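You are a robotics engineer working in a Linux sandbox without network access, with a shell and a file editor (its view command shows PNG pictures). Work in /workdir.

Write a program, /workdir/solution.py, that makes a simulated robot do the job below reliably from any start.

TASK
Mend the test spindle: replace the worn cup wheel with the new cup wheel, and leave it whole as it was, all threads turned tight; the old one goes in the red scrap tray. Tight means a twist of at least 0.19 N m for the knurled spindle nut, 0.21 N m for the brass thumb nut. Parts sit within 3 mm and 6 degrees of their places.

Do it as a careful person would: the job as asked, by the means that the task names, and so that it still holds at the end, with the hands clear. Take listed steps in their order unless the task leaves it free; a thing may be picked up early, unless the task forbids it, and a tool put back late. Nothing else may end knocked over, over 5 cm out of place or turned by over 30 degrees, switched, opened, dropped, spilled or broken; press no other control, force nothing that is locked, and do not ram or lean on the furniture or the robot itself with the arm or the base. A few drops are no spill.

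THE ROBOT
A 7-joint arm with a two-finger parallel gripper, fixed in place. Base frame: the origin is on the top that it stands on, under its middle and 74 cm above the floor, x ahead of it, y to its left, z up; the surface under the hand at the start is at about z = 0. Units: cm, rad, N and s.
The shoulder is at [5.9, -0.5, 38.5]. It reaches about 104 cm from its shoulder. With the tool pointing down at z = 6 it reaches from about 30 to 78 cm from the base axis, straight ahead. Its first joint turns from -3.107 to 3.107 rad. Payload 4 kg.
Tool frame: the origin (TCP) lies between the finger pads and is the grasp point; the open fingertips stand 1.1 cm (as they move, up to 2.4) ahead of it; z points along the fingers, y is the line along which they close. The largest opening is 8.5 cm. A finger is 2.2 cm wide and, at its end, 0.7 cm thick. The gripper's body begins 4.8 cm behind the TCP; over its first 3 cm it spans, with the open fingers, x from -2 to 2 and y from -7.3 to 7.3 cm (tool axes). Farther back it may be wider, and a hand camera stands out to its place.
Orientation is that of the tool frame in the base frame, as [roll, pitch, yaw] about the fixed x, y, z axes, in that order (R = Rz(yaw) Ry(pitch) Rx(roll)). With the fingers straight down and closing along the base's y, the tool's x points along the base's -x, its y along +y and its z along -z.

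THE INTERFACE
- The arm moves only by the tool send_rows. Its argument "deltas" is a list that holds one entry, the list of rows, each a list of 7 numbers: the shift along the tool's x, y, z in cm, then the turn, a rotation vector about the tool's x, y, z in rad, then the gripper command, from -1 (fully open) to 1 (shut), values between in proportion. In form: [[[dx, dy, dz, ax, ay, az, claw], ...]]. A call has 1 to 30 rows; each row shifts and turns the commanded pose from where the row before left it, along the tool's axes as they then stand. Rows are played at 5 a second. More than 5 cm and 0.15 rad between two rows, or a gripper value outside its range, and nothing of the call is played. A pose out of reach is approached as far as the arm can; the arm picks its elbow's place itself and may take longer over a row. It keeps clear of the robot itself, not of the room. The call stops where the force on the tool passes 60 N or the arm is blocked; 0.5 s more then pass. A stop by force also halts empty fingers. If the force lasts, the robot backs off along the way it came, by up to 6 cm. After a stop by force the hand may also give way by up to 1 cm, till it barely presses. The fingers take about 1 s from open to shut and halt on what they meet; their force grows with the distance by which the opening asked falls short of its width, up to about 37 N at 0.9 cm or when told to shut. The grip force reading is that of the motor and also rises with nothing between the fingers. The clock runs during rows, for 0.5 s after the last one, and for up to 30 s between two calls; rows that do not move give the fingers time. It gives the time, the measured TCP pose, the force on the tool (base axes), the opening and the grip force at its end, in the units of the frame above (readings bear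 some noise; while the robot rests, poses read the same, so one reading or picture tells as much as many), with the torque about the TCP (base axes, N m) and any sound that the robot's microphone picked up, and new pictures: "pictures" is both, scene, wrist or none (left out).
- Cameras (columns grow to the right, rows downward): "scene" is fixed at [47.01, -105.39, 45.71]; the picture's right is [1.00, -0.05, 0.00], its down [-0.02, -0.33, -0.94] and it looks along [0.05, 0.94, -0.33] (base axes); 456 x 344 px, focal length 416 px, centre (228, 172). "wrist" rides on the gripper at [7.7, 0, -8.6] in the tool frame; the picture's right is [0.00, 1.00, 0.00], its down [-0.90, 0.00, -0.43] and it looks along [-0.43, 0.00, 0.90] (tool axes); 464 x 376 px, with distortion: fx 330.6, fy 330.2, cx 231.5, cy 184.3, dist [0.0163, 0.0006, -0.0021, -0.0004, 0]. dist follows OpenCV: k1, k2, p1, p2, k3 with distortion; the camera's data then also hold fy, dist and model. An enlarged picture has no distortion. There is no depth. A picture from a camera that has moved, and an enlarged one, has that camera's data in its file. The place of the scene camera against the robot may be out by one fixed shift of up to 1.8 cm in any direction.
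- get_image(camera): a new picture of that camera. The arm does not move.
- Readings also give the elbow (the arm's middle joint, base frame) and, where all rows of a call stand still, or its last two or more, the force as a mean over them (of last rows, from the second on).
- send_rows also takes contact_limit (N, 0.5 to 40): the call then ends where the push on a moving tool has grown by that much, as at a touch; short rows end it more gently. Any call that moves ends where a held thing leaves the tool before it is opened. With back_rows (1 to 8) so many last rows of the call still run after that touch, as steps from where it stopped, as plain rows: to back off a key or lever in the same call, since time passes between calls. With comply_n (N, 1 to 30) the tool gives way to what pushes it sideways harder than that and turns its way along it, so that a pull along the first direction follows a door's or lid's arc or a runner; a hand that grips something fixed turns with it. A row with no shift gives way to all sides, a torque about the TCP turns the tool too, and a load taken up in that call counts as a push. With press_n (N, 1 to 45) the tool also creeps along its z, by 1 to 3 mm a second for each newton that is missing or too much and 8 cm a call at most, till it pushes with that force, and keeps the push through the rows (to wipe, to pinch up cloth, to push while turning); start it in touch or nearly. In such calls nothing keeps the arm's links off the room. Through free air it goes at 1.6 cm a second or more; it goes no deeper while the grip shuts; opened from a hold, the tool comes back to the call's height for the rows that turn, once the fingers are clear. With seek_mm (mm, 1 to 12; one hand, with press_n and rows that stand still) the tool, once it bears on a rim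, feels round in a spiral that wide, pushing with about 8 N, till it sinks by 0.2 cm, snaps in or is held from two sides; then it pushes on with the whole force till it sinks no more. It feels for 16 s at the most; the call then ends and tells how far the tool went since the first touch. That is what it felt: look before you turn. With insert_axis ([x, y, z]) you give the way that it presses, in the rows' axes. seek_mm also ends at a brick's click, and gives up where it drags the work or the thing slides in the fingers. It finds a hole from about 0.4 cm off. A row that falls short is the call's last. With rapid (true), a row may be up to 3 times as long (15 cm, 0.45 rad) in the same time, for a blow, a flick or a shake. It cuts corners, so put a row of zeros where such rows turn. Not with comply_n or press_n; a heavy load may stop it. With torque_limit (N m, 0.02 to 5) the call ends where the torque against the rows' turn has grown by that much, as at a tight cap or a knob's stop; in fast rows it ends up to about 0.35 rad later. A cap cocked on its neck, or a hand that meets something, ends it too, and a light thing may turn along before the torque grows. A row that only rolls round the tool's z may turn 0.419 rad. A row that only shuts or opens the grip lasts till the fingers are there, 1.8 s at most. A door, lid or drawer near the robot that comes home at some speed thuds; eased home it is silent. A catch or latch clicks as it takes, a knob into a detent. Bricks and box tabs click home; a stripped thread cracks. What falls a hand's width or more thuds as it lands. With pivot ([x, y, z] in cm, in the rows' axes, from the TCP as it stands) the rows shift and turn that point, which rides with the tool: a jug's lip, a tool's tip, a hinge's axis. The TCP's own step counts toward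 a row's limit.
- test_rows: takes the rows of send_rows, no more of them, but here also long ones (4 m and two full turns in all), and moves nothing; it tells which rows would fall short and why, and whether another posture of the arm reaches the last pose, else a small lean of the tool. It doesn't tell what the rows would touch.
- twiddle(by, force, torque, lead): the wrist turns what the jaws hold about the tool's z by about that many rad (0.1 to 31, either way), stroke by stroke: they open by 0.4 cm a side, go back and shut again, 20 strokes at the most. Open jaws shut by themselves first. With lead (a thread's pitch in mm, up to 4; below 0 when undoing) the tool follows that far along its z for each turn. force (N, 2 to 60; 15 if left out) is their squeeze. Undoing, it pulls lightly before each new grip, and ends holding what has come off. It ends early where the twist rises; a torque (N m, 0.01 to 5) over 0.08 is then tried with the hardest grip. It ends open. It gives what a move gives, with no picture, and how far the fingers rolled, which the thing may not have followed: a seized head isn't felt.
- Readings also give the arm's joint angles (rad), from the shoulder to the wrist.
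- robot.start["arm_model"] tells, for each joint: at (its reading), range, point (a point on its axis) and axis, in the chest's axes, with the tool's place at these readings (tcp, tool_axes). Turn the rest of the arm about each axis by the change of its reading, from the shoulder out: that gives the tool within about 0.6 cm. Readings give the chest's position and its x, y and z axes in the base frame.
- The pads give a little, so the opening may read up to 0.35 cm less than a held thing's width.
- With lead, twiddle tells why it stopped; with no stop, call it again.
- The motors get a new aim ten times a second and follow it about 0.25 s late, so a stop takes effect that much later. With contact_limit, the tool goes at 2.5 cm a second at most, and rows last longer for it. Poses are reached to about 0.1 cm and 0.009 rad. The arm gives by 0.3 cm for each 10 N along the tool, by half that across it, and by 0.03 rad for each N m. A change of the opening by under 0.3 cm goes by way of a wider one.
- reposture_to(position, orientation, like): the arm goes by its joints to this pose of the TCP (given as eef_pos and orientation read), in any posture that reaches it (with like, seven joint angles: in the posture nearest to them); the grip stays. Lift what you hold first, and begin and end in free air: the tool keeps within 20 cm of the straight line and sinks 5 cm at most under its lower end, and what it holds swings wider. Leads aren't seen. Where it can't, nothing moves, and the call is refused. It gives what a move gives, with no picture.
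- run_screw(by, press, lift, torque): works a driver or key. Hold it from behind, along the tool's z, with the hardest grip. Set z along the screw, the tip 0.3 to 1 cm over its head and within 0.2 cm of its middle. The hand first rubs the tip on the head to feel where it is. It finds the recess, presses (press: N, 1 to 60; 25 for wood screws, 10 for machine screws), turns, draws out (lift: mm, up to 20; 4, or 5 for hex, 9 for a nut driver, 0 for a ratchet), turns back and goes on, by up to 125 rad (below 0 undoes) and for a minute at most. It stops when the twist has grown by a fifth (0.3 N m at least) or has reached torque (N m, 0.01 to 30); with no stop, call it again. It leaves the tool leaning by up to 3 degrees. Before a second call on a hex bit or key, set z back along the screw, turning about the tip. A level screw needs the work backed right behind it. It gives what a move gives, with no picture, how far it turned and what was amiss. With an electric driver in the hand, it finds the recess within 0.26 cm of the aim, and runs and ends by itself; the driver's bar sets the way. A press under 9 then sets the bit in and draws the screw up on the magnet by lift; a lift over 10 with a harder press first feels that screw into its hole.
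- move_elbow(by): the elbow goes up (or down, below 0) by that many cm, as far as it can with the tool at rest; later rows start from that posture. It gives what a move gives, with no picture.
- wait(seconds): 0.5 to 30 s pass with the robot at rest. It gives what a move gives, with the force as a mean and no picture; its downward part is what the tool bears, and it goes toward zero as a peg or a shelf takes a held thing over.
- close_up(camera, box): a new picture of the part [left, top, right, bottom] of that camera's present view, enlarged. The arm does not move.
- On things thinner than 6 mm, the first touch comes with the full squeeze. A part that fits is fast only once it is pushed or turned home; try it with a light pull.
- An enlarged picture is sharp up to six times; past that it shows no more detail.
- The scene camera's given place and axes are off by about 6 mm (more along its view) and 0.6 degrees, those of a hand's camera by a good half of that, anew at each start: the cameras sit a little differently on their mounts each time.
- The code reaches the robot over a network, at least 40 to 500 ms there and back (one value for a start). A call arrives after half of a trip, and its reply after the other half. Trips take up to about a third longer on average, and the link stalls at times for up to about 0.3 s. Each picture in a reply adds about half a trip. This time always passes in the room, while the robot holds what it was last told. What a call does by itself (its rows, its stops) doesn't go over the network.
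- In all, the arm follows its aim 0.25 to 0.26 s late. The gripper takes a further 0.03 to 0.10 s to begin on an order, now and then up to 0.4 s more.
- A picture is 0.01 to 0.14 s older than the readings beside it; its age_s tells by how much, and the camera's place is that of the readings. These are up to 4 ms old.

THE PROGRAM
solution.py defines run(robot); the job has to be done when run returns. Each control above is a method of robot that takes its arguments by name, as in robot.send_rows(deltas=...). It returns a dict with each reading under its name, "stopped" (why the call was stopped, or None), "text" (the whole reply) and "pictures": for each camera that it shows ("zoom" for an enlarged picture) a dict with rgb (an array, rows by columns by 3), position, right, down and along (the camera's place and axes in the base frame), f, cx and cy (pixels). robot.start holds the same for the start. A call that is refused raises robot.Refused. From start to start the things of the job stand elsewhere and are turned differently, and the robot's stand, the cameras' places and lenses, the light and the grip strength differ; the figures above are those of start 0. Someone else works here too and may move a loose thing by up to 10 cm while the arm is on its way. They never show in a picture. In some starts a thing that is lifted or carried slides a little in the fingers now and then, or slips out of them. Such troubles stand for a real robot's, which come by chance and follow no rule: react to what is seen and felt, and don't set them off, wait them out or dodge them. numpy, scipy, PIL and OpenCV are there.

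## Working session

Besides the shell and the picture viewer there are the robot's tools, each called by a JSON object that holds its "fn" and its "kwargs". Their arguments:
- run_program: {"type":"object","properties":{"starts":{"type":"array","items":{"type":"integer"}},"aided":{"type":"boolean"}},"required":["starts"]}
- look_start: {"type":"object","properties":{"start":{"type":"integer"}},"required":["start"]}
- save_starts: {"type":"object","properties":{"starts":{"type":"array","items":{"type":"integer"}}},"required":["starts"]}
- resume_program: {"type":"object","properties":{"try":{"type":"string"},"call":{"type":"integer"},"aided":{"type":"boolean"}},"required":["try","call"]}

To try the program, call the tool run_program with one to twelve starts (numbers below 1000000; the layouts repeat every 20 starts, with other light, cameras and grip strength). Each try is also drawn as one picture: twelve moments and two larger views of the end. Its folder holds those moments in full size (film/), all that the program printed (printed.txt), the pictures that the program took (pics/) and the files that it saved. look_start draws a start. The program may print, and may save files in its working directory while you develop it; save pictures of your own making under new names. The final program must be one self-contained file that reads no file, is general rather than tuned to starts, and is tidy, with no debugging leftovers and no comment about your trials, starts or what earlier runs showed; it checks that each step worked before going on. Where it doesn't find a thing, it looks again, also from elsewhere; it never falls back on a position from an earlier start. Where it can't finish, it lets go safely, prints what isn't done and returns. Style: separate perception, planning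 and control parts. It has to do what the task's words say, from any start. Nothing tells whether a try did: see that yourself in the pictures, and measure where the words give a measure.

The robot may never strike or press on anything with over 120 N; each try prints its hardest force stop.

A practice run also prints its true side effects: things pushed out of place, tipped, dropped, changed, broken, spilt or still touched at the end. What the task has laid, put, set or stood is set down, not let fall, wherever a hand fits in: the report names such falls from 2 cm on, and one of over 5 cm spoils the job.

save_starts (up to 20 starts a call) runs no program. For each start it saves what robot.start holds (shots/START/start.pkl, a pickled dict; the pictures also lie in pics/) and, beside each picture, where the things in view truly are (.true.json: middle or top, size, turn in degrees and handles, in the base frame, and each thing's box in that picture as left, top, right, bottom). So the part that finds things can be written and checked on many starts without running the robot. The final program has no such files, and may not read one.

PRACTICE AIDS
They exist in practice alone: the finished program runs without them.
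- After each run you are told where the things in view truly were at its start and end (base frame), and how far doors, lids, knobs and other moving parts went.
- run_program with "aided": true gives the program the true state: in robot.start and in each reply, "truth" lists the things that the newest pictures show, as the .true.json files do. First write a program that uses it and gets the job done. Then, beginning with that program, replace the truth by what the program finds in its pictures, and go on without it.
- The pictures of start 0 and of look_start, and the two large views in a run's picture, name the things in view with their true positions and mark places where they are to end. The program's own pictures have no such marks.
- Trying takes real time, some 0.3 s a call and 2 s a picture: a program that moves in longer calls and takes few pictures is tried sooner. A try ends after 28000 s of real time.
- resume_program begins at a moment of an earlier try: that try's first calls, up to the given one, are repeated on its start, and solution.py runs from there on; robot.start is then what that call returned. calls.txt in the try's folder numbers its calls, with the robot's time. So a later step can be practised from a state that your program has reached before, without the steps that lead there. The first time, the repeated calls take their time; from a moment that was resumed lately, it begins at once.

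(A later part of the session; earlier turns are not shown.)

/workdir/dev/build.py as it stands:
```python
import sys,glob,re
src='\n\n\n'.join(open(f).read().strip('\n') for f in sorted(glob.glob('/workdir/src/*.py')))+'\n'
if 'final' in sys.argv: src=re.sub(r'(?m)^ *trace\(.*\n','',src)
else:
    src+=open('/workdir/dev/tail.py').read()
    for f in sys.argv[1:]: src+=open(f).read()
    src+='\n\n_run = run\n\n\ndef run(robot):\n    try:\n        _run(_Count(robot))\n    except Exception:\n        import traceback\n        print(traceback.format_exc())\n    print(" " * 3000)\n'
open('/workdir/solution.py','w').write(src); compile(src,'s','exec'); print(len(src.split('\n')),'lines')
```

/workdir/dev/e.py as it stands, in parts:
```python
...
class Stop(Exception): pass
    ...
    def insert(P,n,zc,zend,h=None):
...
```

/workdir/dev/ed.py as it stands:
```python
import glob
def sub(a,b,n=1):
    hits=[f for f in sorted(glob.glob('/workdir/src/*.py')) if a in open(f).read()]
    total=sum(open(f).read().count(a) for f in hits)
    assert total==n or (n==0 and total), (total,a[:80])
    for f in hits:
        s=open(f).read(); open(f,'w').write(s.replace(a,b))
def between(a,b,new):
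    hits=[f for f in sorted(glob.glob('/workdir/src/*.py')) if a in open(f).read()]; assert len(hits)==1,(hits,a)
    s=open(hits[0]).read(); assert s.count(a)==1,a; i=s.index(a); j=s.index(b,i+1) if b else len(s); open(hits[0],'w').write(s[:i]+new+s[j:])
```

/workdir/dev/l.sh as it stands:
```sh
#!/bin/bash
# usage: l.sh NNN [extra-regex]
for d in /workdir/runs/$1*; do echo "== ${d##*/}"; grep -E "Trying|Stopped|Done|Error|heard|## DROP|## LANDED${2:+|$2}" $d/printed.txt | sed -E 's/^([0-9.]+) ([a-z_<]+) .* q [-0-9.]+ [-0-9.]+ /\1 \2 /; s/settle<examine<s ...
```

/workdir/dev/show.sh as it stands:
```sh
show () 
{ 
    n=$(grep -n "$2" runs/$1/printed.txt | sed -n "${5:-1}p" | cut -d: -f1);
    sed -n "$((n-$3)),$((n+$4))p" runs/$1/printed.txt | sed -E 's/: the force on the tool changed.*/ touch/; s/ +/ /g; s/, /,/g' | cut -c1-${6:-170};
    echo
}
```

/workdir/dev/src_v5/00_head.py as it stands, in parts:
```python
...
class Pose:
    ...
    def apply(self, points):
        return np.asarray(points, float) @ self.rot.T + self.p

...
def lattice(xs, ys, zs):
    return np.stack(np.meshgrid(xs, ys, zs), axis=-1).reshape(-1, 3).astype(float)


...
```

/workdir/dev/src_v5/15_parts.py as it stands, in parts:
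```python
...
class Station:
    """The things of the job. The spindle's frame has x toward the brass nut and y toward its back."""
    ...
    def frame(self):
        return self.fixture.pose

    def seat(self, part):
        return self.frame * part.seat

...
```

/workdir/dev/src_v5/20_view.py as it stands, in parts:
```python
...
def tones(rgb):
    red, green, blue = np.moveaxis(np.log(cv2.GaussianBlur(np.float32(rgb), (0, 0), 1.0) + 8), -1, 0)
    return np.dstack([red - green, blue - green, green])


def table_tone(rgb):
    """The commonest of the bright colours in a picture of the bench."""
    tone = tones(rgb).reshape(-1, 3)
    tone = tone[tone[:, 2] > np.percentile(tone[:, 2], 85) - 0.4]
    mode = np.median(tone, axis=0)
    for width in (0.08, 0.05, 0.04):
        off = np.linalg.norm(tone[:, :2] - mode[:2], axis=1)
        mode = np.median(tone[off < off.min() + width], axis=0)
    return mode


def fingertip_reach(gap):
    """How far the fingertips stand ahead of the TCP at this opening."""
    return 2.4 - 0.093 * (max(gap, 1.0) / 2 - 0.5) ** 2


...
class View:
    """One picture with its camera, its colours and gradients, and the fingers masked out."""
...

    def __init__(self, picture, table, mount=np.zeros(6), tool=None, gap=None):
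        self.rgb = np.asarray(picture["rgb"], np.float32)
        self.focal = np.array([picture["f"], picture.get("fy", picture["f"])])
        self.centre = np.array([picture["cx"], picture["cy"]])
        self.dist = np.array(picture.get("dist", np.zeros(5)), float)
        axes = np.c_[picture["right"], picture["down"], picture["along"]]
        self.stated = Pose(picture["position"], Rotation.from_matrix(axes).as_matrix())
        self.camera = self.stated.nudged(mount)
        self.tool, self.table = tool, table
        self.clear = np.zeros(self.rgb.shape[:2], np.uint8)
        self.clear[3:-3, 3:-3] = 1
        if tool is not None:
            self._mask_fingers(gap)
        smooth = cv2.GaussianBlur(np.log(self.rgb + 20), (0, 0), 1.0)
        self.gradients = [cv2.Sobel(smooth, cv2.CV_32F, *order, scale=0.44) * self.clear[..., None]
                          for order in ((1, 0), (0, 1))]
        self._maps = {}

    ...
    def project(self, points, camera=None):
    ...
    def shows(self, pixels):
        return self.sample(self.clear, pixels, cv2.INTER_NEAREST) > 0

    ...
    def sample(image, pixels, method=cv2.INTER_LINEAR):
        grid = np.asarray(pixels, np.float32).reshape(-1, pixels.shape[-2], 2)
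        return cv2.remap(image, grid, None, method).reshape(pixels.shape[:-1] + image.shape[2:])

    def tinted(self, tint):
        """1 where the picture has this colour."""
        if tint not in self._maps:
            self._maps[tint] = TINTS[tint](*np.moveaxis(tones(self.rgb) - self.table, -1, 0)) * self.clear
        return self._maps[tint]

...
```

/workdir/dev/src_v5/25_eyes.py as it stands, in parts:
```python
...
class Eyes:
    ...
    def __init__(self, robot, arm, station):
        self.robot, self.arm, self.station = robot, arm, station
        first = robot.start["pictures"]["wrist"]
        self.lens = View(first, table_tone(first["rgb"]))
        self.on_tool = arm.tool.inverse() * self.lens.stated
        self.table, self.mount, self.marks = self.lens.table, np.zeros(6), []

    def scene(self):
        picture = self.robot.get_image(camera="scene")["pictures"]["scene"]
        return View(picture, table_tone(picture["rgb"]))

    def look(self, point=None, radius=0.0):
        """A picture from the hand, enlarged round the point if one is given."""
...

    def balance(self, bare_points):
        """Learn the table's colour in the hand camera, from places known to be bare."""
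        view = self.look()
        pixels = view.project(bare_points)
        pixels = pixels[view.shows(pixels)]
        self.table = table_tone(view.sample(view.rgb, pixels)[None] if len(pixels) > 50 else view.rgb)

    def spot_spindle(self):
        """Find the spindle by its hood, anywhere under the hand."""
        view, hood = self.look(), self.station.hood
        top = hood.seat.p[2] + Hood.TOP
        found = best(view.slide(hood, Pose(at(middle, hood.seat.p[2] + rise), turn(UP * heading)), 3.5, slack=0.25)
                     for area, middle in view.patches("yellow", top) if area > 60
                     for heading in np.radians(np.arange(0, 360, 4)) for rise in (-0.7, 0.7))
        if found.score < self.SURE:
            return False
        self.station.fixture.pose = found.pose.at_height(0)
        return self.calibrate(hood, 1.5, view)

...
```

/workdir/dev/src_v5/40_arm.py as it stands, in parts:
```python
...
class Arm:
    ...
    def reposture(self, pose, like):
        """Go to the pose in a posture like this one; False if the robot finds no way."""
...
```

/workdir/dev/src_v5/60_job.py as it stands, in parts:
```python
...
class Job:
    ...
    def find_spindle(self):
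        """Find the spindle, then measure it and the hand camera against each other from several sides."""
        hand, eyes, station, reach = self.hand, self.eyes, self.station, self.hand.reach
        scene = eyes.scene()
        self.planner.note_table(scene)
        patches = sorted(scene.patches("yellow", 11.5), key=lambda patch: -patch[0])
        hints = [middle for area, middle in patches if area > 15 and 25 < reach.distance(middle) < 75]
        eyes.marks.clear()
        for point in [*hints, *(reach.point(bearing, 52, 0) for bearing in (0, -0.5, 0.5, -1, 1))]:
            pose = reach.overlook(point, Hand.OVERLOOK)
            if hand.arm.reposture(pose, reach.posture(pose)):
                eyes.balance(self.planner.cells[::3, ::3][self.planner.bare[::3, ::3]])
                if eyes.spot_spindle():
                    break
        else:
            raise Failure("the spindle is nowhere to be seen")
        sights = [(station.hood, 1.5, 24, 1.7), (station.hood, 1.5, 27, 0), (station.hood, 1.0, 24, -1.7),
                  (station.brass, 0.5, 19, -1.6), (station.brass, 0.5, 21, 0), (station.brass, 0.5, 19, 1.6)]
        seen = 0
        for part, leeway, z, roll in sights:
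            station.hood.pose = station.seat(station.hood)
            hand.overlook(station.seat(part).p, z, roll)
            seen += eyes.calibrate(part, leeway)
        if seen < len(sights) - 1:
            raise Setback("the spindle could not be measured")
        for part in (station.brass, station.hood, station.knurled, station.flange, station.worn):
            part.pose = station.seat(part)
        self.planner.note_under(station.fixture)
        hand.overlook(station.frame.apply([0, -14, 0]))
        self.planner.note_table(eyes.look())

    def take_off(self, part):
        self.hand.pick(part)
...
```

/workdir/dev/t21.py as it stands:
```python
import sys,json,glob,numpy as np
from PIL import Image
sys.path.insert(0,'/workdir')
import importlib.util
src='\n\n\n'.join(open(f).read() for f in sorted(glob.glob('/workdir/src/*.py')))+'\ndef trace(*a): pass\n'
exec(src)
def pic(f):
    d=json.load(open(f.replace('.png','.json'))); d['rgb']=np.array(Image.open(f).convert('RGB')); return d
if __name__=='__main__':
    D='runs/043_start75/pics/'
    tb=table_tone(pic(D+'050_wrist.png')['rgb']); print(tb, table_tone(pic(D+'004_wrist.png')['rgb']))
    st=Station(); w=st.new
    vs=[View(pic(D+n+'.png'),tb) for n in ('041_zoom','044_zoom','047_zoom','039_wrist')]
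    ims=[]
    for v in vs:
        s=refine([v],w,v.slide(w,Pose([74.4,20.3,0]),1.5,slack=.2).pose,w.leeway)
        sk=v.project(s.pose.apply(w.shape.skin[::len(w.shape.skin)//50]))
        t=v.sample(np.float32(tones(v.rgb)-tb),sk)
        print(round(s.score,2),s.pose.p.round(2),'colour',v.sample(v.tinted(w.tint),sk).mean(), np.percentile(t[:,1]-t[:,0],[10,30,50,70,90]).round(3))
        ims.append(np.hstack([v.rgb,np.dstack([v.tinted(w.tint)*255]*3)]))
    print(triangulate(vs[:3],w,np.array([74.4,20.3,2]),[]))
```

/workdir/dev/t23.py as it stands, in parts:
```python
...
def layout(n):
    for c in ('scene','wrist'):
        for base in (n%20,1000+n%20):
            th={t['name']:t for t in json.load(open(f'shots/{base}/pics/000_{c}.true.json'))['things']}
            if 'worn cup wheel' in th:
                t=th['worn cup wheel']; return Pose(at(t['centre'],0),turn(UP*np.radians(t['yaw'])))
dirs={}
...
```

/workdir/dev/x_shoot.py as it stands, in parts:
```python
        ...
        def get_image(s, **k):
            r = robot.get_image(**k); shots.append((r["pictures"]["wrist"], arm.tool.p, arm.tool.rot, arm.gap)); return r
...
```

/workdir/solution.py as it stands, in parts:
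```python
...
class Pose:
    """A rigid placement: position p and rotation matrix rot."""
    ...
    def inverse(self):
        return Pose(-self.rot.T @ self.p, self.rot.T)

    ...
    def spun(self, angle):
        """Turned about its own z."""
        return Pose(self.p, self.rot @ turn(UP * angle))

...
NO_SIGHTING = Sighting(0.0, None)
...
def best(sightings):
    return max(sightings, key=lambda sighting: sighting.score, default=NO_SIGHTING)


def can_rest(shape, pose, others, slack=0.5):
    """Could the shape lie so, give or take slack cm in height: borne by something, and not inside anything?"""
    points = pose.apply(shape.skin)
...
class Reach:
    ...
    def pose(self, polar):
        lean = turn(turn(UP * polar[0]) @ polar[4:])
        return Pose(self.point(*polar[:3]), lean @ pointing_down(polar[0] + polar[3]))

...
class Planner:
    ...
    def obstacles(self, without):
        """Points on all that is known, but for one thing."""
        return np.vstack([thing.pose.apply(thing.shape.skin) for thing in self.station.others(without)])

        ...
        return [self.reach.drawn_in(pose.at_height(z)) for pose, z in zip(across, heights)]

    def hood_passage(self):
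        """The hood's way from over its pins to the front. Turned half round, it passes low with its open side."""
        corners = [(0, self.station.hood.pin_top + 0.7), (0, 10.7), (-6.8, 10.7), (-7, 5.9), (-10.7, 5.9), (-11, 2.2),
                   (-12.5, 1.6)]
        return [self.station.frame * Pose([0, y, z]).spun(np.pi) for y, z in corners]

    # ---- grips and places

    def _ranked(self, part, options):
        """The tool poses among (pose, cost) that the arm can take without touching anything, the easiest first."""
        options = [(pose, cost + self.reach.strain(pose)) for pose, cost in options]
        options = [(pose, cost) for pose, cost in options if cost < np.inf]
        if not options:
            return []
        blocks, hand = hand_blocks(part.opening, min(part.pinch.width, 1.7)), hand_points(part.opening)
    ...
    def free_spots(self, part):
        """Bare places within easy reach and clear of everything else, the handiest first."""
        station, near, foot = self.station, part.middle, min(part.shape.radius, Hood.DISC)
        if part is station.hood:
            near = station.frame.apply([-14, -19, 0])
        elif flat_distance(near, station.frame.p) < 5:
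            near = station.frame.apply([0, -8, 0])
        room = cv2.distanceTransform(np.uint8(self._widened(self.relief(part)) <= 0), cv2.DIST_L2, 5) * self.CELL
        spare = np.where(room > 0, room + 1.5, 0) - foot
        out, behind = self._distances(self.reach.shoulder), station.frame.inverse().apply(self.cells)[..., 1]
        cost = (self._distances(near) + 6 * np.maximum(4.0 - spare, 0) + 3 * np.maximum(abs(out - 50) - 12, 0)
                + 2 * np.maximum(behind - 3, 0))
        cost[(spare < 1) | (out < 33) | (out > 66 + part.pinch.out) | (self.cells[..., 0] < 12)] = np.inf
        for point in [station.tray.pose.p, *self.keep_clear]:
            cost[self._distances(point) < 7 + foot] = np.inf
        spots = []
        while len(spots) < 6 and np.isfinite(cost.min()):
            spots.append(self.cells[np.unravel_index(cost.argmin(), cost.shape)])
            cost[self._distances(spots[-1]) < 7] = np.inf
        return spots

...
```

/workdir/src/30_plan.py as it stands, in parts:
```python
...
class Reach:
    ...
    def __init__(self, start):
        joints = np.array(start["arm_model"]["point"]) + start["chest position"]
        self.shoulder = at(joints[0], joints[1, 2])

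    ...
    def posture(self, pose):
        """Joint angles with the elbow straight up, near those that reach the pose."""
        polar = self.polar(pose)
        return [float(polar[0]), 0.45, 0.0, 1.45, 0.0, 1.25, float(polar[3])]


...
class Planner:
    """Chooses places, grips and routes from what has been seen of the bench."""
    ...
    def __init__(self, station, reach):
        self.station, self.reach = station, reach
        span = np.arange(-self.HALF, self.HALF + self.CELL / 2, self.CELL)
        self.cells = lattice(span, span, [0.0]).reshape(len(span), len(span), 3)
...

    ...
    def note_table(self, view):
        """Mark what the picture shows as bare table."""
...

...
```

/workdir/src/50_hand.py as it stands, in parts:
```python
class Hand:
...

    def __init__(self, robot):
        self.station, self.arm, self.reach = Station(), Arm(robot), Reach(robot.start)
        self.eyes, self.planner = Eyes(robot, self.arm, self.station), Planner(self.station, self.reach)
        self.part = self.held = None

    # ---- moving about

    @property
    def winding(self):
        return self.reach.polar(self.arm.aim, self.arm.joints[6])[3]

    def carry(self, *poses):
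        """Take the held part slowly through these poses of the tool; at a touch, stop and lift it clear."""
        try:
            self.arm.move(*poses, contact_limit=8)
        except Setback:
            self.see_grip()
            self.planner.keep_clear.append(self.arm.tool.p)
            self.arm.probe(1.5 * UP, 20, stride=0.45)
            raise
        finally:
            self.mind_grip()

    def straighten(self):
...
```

```bash
cd /workdir && cp -r src dev/src_v6 && python - <<'E'
import sys; sys.path.insert(0,'dev')
from ed import *
between('def table_tone(rgb):','def fingertip_reach','')
sub('def __init__(self, picture, table, mount=np.zeros(6), tool=None, gap=None):','def __init__(self, picture, table=None, mount=np.zeros(6), tool=None, gap=None):')
sub('''    def tinted(self, tint):
''','''    def balance(self, points):
        """Take for the table's colour the commonest bright one at these points, or else in the whole picture."""
        pixels = np.unique(4 * np.round(self.project(points) / 4), axis=0)
        pixels, tone = pixels[self.shows(pixels)], tones(self.rgb)
        tone = self.sample(tone, pixels) if len(pixels) > 50 else tone[::8, ::8].reshape(-1, 3)
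        tone = tone[tone[:, 2] > np.percentile(tone[:, 2], 85) - 0.4]
        alike = KDTree(tone[:, :2]).query_ball_point(tone[::len(tone) // 200 + 1, :2], 0.04)
        self.table, self._maps = np.median(tone[max(alike, key=len)], axis=0), {}
        return self

    def tinted(self, tint):
''')
sub('''        first = robot.start["pictures"]["wrist"]
        self.lens = View(first, table_tone(first["rgb"]))
''','''        self.lens = View(robot.start["pictures"]["wrist"])
''')
sub('self.table, self.mount, self.marks = self.lens.table, np.zeros(6), []','self.table, self.mount, self.marks = None, np.zeros(6), []')
sub('''        picture = self.robot.get_image(camera="scene")["pictures"]["scene"]
        return View(picture, table_tone(picture["rgb"]))
''','''        return View(self.robot.get_image(camera="scene")["pictures"]["scene"]).balance(self.station.apron)
''')
between('    def balance(self, bare_points):','    def spot_spindle','''    def balanced_look(self):
        """A picture from the hand, from which that camera learns the table's colour."""
        view = self.look().balance(self.station.apron)
        self.table = view.table
        return view

''')
sub('view, hood = self.look(), self.station.hood','view, hood = self.balanced_look(), self.station.hood')
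sub('''    def seat(self, part):
        return self.frame''','''    @property
    def apron(self):
        """Points of the bench that are mostly bare: before the spindle or, until that is found, before the robot."""
        if self.frame:
            return self.frame.apply(lattice(np.arange(-26, 27), np.arange(-22, -8), [0]))
        return lattice(np.arange(15, 80), np.arange(-50, 51), [0])

    def seat(self, part):
        return self.frame''')
sub('''        self.planner.note_table(scene)
        patches''','''        patches''')
sub('''            if hand.arm.reposture(pose, reach.posture(pose)):
                eyes.balance(self.planner.cells[::3, ::3][self.planner.bare[::3, ::3]])
                if eyes.spot_spindle():
                    break
''','''            if hand.arm.reposture(pose, reach.posture(pose)) and eyes.spot_spindle():
                break
''')
sub('''        self.planner.note_table(eyes.look())

    def take_off''','''        for view in (scene.balance(station.apron), eyes.balanced_look()):
            self.planner.note_table(view)

    def take_off''')
E
cat > dev/t26.py <<'E'
exec(open('dev/t23.py').read().rsplit("if __name__",1)[0])
old={}; exec('\n\n\n'.join(open(f).read() for f in sorted(glob.glob('/workdir/dev/src_v6/*.py'))),old)
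np.set_printoptions(suppress=True,precision=2)
R=[]
for n,d in sorted(dirs.items()):
    if not d.startswith('runs') or n<35: continue
    fr=layout(n)
    p=pic(d+'/pics/001_scene.png'); ot=old['table_tone'](p['rgb'])
    st=Station(); v=View(p).balance(st.apron); first=v.table
    w=View(pic(d+'/pics/004_wrist.png')); wfirst=w.balance(st.apron).table
    pl=Planner(None,None); pl.note_table(View(p,ot)); px=w.project(pl.cells[::3,::3][pl.bare[::3,::3]]); px=px[w.shows(px)]
    ow=old['table_tone'](w.sample(w.rgb,px)[None])
    st.fixture.pose=fr; v.balance(st.apron)
    sc=sorted(glob.glob(d+'/pics/*_scene.png'))[2]; k=int(sc.split('/')[-1][:3])-1
    w2=View(pic(d+'/pics/%03d_wrist.png'%k)).balance(st.apron)
    R.append(np.r_[n,first-ot,v.table-ot,wfirst-ow,w2.table-ow])
R=np.array(R); print(len(R)); print(R[R[:,0]==75]); R=R[R[:,0]!=75]; print(R.min(0)); print(np.median(R,0)); print(R.max(0))
E
python dev/t26.py
```

```text
Traceback (most recent call last):
  File "/workdir/dev/t26.py", line 15, in <module>
    w2=View(pic(d+'/pics/%03d_wrist.png'%k)).balance(st.apron)
            ~~~^^^^^^^^^^^^^^^^^^^^^^^^^^^^
  File "<string>", line 8, in pic
FileNotFoundError: [Errno 2] No such file or directory: 'runs/035_start54/pics/025_wrist.json'
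```

```bash
cd /workdir && sed -i "s#w2=View(pic(d+'/pics/%03d_wrist.png'%k))#w2=View(pic(max(f for f in glob.glob(d+'/pics/*_wrist.png') if f<sc)))#" dev/t26.py && python dev/t26.py
```

```text
48
[[75.    0.07 -0.14  0.28  0.07 -0.14  0.28  0.06 -0.12 -0.13  0.06 -0.11
  -0.05]]
[35.   -0.   -0.   -0.04 -0.   -0.01 -0.07 -0.   -0.01 -0.12 -0.01 -0.02
 -0.22]
[58.    0.    0.    0.01  0.    0.    0.03  0.   -0.   -0.01  0.   -0.
 -0.04]
[82.    0.    0.    0.05  0.    0.    0.08  0.    0.    0.04  0.01  0.02
  0.12]
```

```bash
cd /workdir && python dev/build.py
```

```text
1834 lines
```

{"fn": "run_program", "kwargs": {"starts": [75,76,81,82], "aided": true}}

```text
start 75: the program ran to its end; ended at 1168 s after 491 calls; force stops 0; side effects: none; picture: runs/047_start75/film.png
truly, at the start (base frame, cm): new cup wheel middle [74.4, 20.3, 2.0], turned -51.0 degrees; wheel hood middle [48.0, 25.4, 10.5], turned 180.0 degrees; knurled spindle nut middle [48.0, 26.9, 10.9], turned 180.0 degrees; brass thumb nut middle [39.8, 26.9, 13.9], turned 180.0 degrees; worn cup wheel middle [48.0, 26.9, 8.0], turned 180.0 degrees; scrap top [12.0, 25.4, 0.4], turned 180.0 degrees; spindle leaflet middle [39.0, -1.3, 13.3], turned 175.0 degrees
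truly, at the end (base frame, cm): new cup wheel middle [48.0, 27.0, 8.0], turned -112.0 degrees; wheel hood middle [48.1, 25.4, 10.5], turned -180.0 degrees; knurled spindle nut middle [48.0, 26.9, 10.9], turned 83.0 degrees; brass thumb nut middle [39.8, 26.9, 13.9], turned 89.0 degrees; worn cup wheel middle [14.6, 27.7, 2.4], turned -49.0 degrees; scrap top [12.0, 25.4, 0.4], turned 180.0 degrees; spindle leaflet middle [39.0, -1.3, 13.3], turned 175.0 degrees

start 76: the program ran to its end; ended at 1098 s after 506 calls; force stops 0; side effects: none; picture: runs/047_start76/film.png
truly, at the start (base frame, cm): new cup wheel middle [71.8, -34.5, 2.0], turned -171.0 degrees; wheel flange middle [48.0, -23.1, 8.5], turned 180.0 degrees; wheel hood middle [48.0, -24.6, 10.5], turned 180.0 degrees; brass thumb nut middle [39.8, -23.1, 13.9], turned 180.0 degrees; worn cup wheel middle [48.0, -23.1, 8.0], turned 180.0 degrees; scrap top [12.0, -24.6, 0.4], turned 180.0 degrees
truly, at the end (base frame, cm): new cup wheel middle [48.0, -23.1, 8.0], turned 131.0 degrees; wheel hood middle [48.1, -24.6, 10.5], turned -180.0 degrees; brass thumb nut middle [39.8, -23.1, 13.9], turned 34.0 degrees; worn cup wheel middle [12.0, -25.2, 2.4], turned 45.0 degrees; scrap top [12.0, -24.6, 0.4], turned 180.0 degrees; spindle leaflet middle [41.9, -48.2, 13.3], turned 170.0 degrees

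start 81: the program ran to its end; ended at 1029 s after 475 calls; force stops 0; side effects: none; picture: runs/047_start81/film.png
truly, at the start (base frame, cm): new cup wheel middle [73.6, -25.6, 2.0], turned 79.0 degrees; wheel hood middle [48.0, -24.6, 10.5], turned 180.0 degrees; knurled spindle nut middle [48.0, -23.1, 10.9], turned 180.0 degrees; brass thumb nut middle [39.8, -23.1, 13.9], turned 180.0 degrees; worn cup wheel middle [48.0, -23.1, 8.0], turned 180.0 degrees; scrap top [12.0, -24.6, 0.4], turned 180.0 degrees
truly, at the end (base frame, cm): new cup wheel middle [48.0, -23.1, 8.0], turned 152.0 degrees; wheel flange middle [48.0, -23.1, 8.5], turned -147.0 degrees; wheel hood middle [48.0, -24.7, 10.5], turned 180.0 degrees; knurled spindle nut middle [48.0, -23.1, 10.9], turned 77.0 degrees; brass thumb nut middle [39.8, -23.1, 13.9], turned 30.0 degrees; worn cup wheel middle [11.8, -25.0, 2.4], turned 45.0 degrees; scrap top [12.0, -24.6, 0.4], turned 180.0 degrees; spindle leaflet middle [53.5, -49.3, 13.3], turned 176.0 degrees

start 82: the program ran to its end; ended at 1033 s after 467 calls; force stops 0; side effects: none; picture: runs/047_start82/film.png
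truly, at the start (base frame, cm): new cup wheel middle [75.2, 31.2, 2.0], turned -159.0 degrees; wheel flange middle [48.0, 26.9, 8.5], turned 180.0 degrees; wheel hood middle [48.0, 25.4, 10.5], turned 180.0 degrees; knurled spindle nut middle [48.0, 26.9, 10.9], turned 180.0 degrees; brass thumb nut middle [39.8, 26.9, 13.9], turned 180.0 degrees; worn cup wheel middle [48.0, 26.9, 8.0], turned 180.0 degrees; scrap top [12.0, 25.4, 0.4], turned 180.0 degrees
truly, at the end (base frame, cm): new cup wheel middle [48.0, 27.0, 8.0], turned 95.0 degrees; wheel flange middle [48.0, 27.0, 8.5], turned 162.0 degrees; wheel hood middle [48.1, 25.4, 10.5], turned 180.0 degrees; knurled spindle nut middle [48.0, 26.9, 10.9], turned -53.0 degrees; brass thumb nut middle [39.8, 26.9, 13.9], turned 106.0 degrees; worn cup wheel middle [14.4, 27.6, 2.4], turned -45.0 degrees; scrap top [12.0, 25.4, 0.4], turned 180.0 degrees; spindle leaflet middle [57.2, -3.3, 13.3], turned -163.0 degrees
```

```bash
cd /workdir && python dev/build.py final; bash dev/l.sh 047; . dev/show.sh; for n in 75 76; do show 047_start$n "Trying" 9 2; done
```

```text
1785 lines
== 047_start75
Done
== 047_start76
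Trying again: the wheel flange is not where it was seen.
Done
== 047_start81
Done
== 047_start82
Done

 #245 confirm confirm<see_grip<check_grip<slip_on<fit new cup wheel 0.71 [ 47.94 -23.15 6.15] tilt 0.3 head -60.0
575.7 set_gap<let_go<fit [47.83,-18.81,10.16] [3.138,0.002,0.009] F [0.15,0.07,-0.62] M 0.02 gap 2.88 q 0.087 0.534
578.6 back_off<fit [47.97,-18.9,15.09] [3.138,0.002,0.009] F [-0.2,0.03,-0.09] M 0.0 gap 2.88 q 0.099 0.522
 #248 confirm confirm<locate<fit new cup wheel 0.89 [ 47.93 -23.16 6.09] tilt 0.3 head -60.0
## step fit the wheel flange
582.5 move<travel<reach_for [45.99,-1.97,15.63] [3.133,-0.003,-0.115] F [0.19,-0.21,0.08] M 0.0 gap 2.88 q 0.157 0.079
586.6 move<travel<reach_for [45.65,-2.16,7.84] [3.133,-0.003,-0.115] F [0.12,-0.16,-0.08] M -0.03 gap 2.88 q 0.098 0.113
587.8 set_gap<reach_for<pick<fetch [45.65,-2.16,7.84] [3.135,-0.003,-0.115] F [0.1,0.13,0.1] M 0.01 gap 4.09 q 0.098 0.113
 #252 confirm confirm<reach_for<pick<fetch<fit wheel flange 0.02 [46.06 -2.93 0.06] tilt 2.0 head -167.5
Trying again: the wheel flange is not where it was seen.
591.0 back_off<free_hand [45.68,-1.88,12.69] [3.133,-0.003,-0.115] F [-0.15,-0.02,0.15] M 0.04 gap 4.09 q 0.134 0.087
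594.8 move<travel<overlook [45.8,-1.8,35.86] [-3.141,0.004,-0.052] F [-0.03,0.19,0.28] M -0.01 gap 4.09 q 0.182 0.049
sed: invalid option -- '9'
Usage: sed [OPTION]... {script-only-if-no-other-script} [input-file]...

  -n, --quiet, --silent
                 suppress automatic printing of pattern space
      --debug
                 annotate program execution
  -e script, --expression=script
                 add the script to the commands to be executed
  -f script-file, --file=script-file
                 add the contents of script-file to the commands to be executed
  --follow-symlinks
                 follow symlinks when processing in place
  -i[SUFFIX], --in-place[=SUFFIX]
                 edit files in place (makes backup if SUFFIX supplied)
  -l N, --line-length=N
                 specify the desired line-wrap length for the 'l' command
  --posix
                 disable all GNU extensions.
  -E, -r, --regexp-extended
                 use extended regular expressions in the script
                 (for portability use POSIX -E).
  -s, --separate
                 consider files as separate rather than as a single,
                 continuous long stream.
      --sandbox
                 operate in sandbox mode (disable e/r/w commands).
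  -u, --unbuffered
                 load minimal amounts of data from the input files and flush
                 the output buffers more often
  -z, --null-data
                 separate lines by NUL characters
      --help     display this help and exit
      --version  output version information and exit

If no -e, --expression, -f, or --file option is given, then the first
non-option argument is taken as the sed script to interpret.  All
remaining arguments are names of input files; if no input files are
specified, then the standard input is read.

GNU sed home page: <https://www.gnu.org/software/sed/>.
General help using GNU software: <https://www.gnu.org/gethelp/>.
```

```bash
cd /workdir && cat > dev/al.py <<'E'
import sys,difflib,re
a,b=sys.argv[1:3]
def calls(d): return [l.split() for l in open(f'runs/{d}/calls.txt')]
A,B=calls(a),calls(b)
def tok(C):
    t=[0]+[float(c[1]) for c in C]; return [c[3] for i,c in enumerate(C)]
log=open(f'runs/{b}/printed.txt').read().split('\n')
def step(t):
    s=None
    for l in log:
        if l.startswith('## step'): s=l
        m=re.match(r'([0-9.]+) (\S+)',l)
        if m and float(m.group(1))>=t: return s,m.group(2)
for op,i1,i2,j1,j2 in difflib.SequenceMatcher(None,tok(A),tok(B),autojunk=False).get_opcodes():
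    if op!='equal' and i2-i1>j2-j1+3: print(op,i1,i2,A[i1][1],j1,j2,step(float(B[min(j1,len(B)-1)][1])))
E
for n in 76 81 82; do echo $n; python dev/al.py 043_start$n 047_start$n; done; grep -v -E "s (send_rows|close_up|get_image)$" runs/043_start76/calls.txt | head
```

```text
76
replace 249 256 577.2 259 260 ('## step fit the wheel flange', 'move<travel<overlook')
delete 355 371 790.7 364 364 ('## step fit the wheel hood', 'move<travel<reach_for')
delete 398 404 870.8 391 391 ('## step fit the wheel hood', 'move<slip_on<fit')
81
delete 92 117 201.1 91 91 ('## step take off the wheel hood', 'move<travel<reach_for')
delete 198 205 430.6 173 173 ('## step take off the knurled spindle nut', 'probe<pick<take_off')
delete 381 419 851.1 344 344 ('## step fit the wheel hood', 'move<carry<travel')
82
delete 203 219 449.7 203 203 ('## step take off the wheel flange', 'probe<lower<set_down')
delete 364 377 832.2 347 347 ('## step fit the wheel hood', 'move<travel<reach_for')
delete 430 438 979.0 400 400 ('## step fit the brass thumb nut', 'set_gap<let_go<fit')
2 8.7 s reposture_to
```

```bash
cd /workdir && cat > dev/mc.py <<'E'
import sys,glob
from PIL import Image, ImageDraw
items=[]
for spec in sys.argv[1:]:
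    d,a,b=spec.split(':')
    C=[l.split() for l in open(f'runs/{d}/calls.txt')]
    P=[c for c in C if c[3] in('close_up','get_image')]; F=sorted(glob.glob(f'runs/{d}/pics/*.png'))[2:]
    assert len(P)==len(F),(len(P),len(F))
    items+=[(f'{d[-2:]} #{c[0]} {c[1]}s',f) for c,f in zip(P,F) if int(a)<=int(c[0])<=int(b)]
W,H,N=260,210,6
im=Image.new('RGB',(W*N,H*((len(items)+N-1)//N)))
for i,(t,f) in enumerate(items):
    a=Image.open(f).convert('RGB').resize((W,H)); ImageDraw.Draw(a).text((3,3),t,fill=(255,0,255)); im.paste(a,((i%N)*W,(i//N)*H))
im.save('/tmp/mc.png')
E
python dev/mc.py 043_start76:350:385 043_start81:378:430 043_start82:196:222; sed -n 350,375p runs/043_start76/calls.txt | tr '\n' ';'
```

```text
350 778.6 s send_rows;351 779.9 s send_rows;352 781.2 s send_rows;353 784.2 s send_rows;354 784.3 s close_up;355 788.4 s send_rows;356 790.7 s send_rows;357 791.9 s send_rows;358 791.9 s get_image;359 793.3 s send_rows;360 795.0 s send_rows;361 796.6 s send_rows;362 796.7 s get_image;363 798.0 s send_rows;364 806.4 s send_rows;365 806.5 s get_image;366 808.0 s send_rows;367 816.8 s send_rows;368 820.3 s send_rows;369 821.6 s send_rows;370 824.6 s send_rows;371 824.7 s get_image;372 827.8 s send_rows;373 830.0 s send_rows;374 830.0 s get_image;375 831.4 s send_rows;
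```

View /tmp/mc.png

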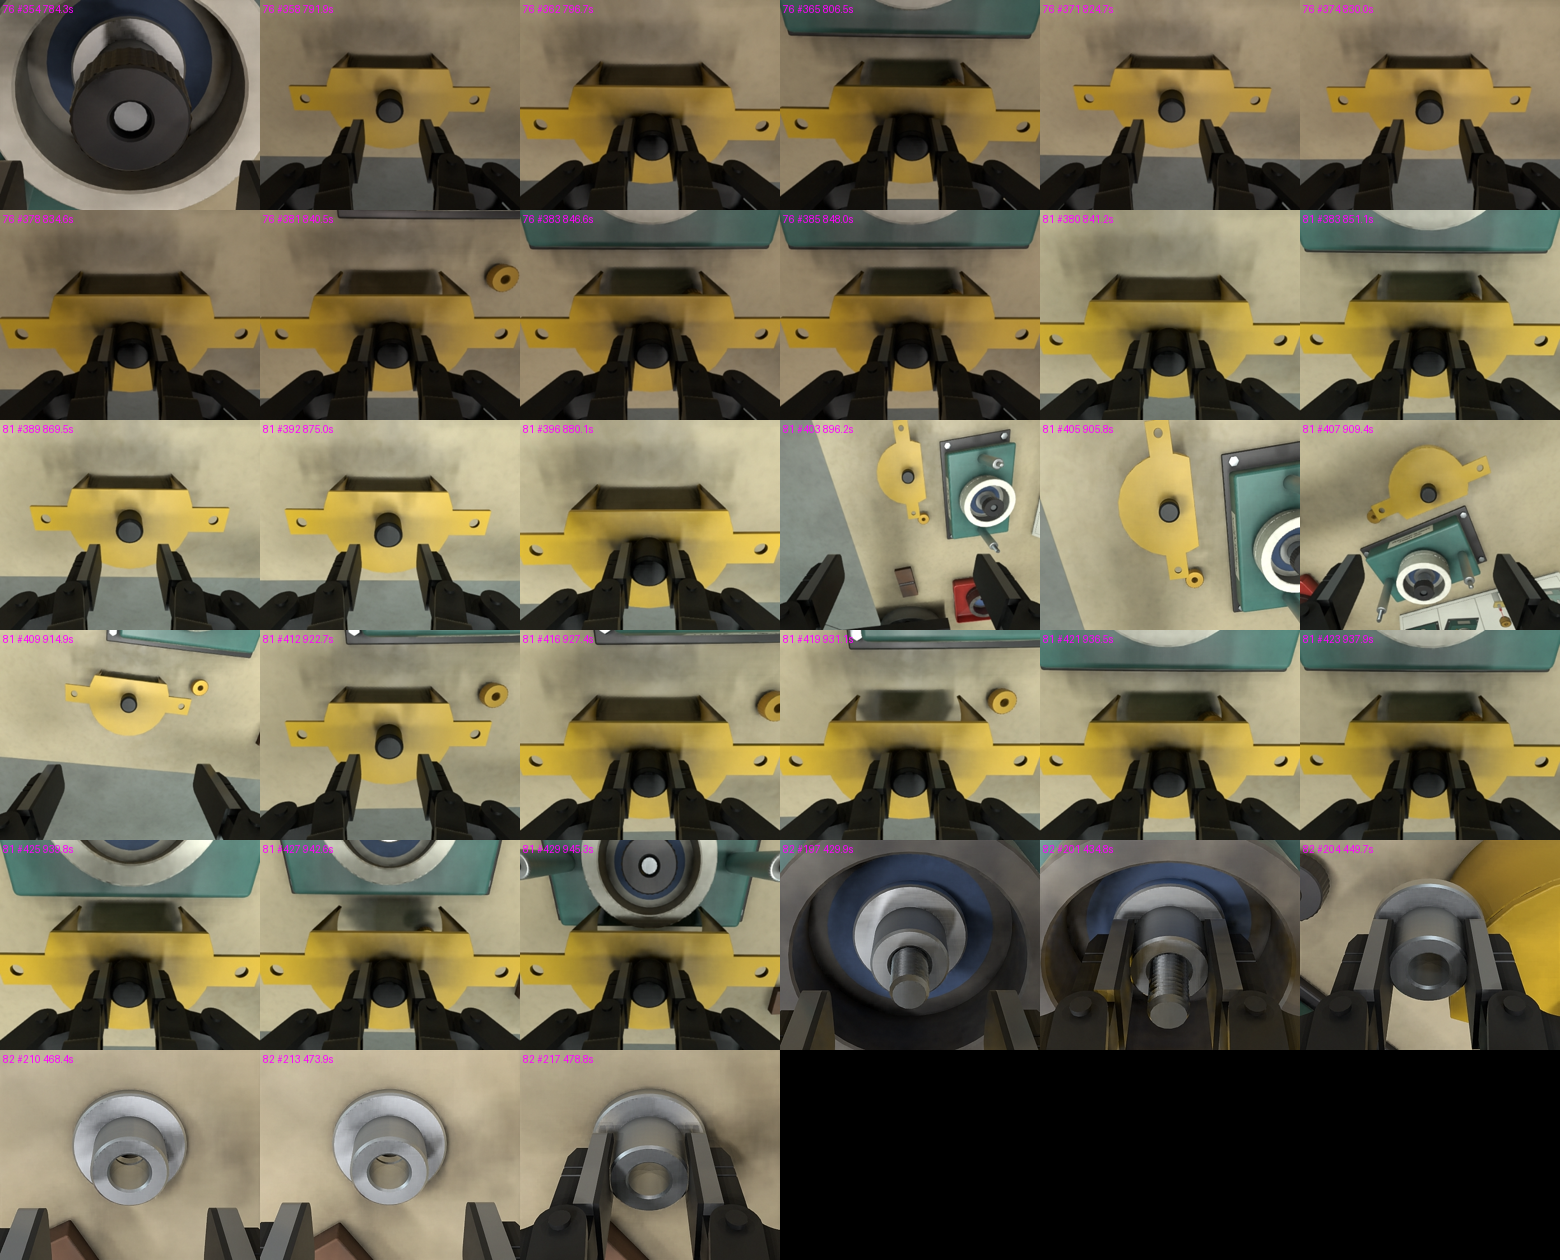

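```bash
cd /workdir && python - <<'E'
import sys; sys.path.insert(0,'dev')
from ed import *
between('''        corners = [(0, self.station.hood.pin_top''','''    # ---- grips and places''','''        frame, hood = self.station.frame, self.station.hood
        corners = [(0, hood.pin_top + 0.7), (0, 10.7), (-6.8, 10.7), (-7, 5.9), (-10.7, 5.9), (-11, 2.2), (-12.5, 1.6)]
        points = frame.inverse().apply(self.obstacles(hood))
        beneath = points[(abs(points[:, :2] - [0, -13.5]) < [7, 6]).all(axis=1), 2].max(initial=0)
        return [frame * Pose([0, y, max(z, beneath + 0.8)]).spun(np.pi) for y, z in corners]

''')
sub('''        for point in [station.tray.pose.p, *self.keep_clear]:
''','''        hood_way = [self.hood_passage()[-1].p] if part is station.brass else []
        for point in [station.tray.pose.p, *hood_way, *self.keep_clear]:
''')
sub('''    return max(sightings, key=lambda sighting: sighting.score, default=NO_SIGHTING)



''','''    return max(sightings, key=lambda sighting: sighting.score, default=NO_SIGHTING)


''')
E
python dev/build.py final; awk 'length>120' solution.py; cp solution.py dev/final_v7.py; diff dev/final_v6.py solution.py | grep -c '^[<>]'
```

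```text
1788 lines
72
Traceback (most recent call last):
  File "<stdin>", line 14, in <module>
  File "/workdir/dev/ed.py", line 5, in sub
    assert total==n or (n==0 and total), (total,a[:80])
           ^^^^^^^^^^^^^^^^^^^^^^^^^^^^
AssertionError: (0, '    return max(sightings, key=lambda sighting: sighting.score, default=NO_SIGHTI')
```

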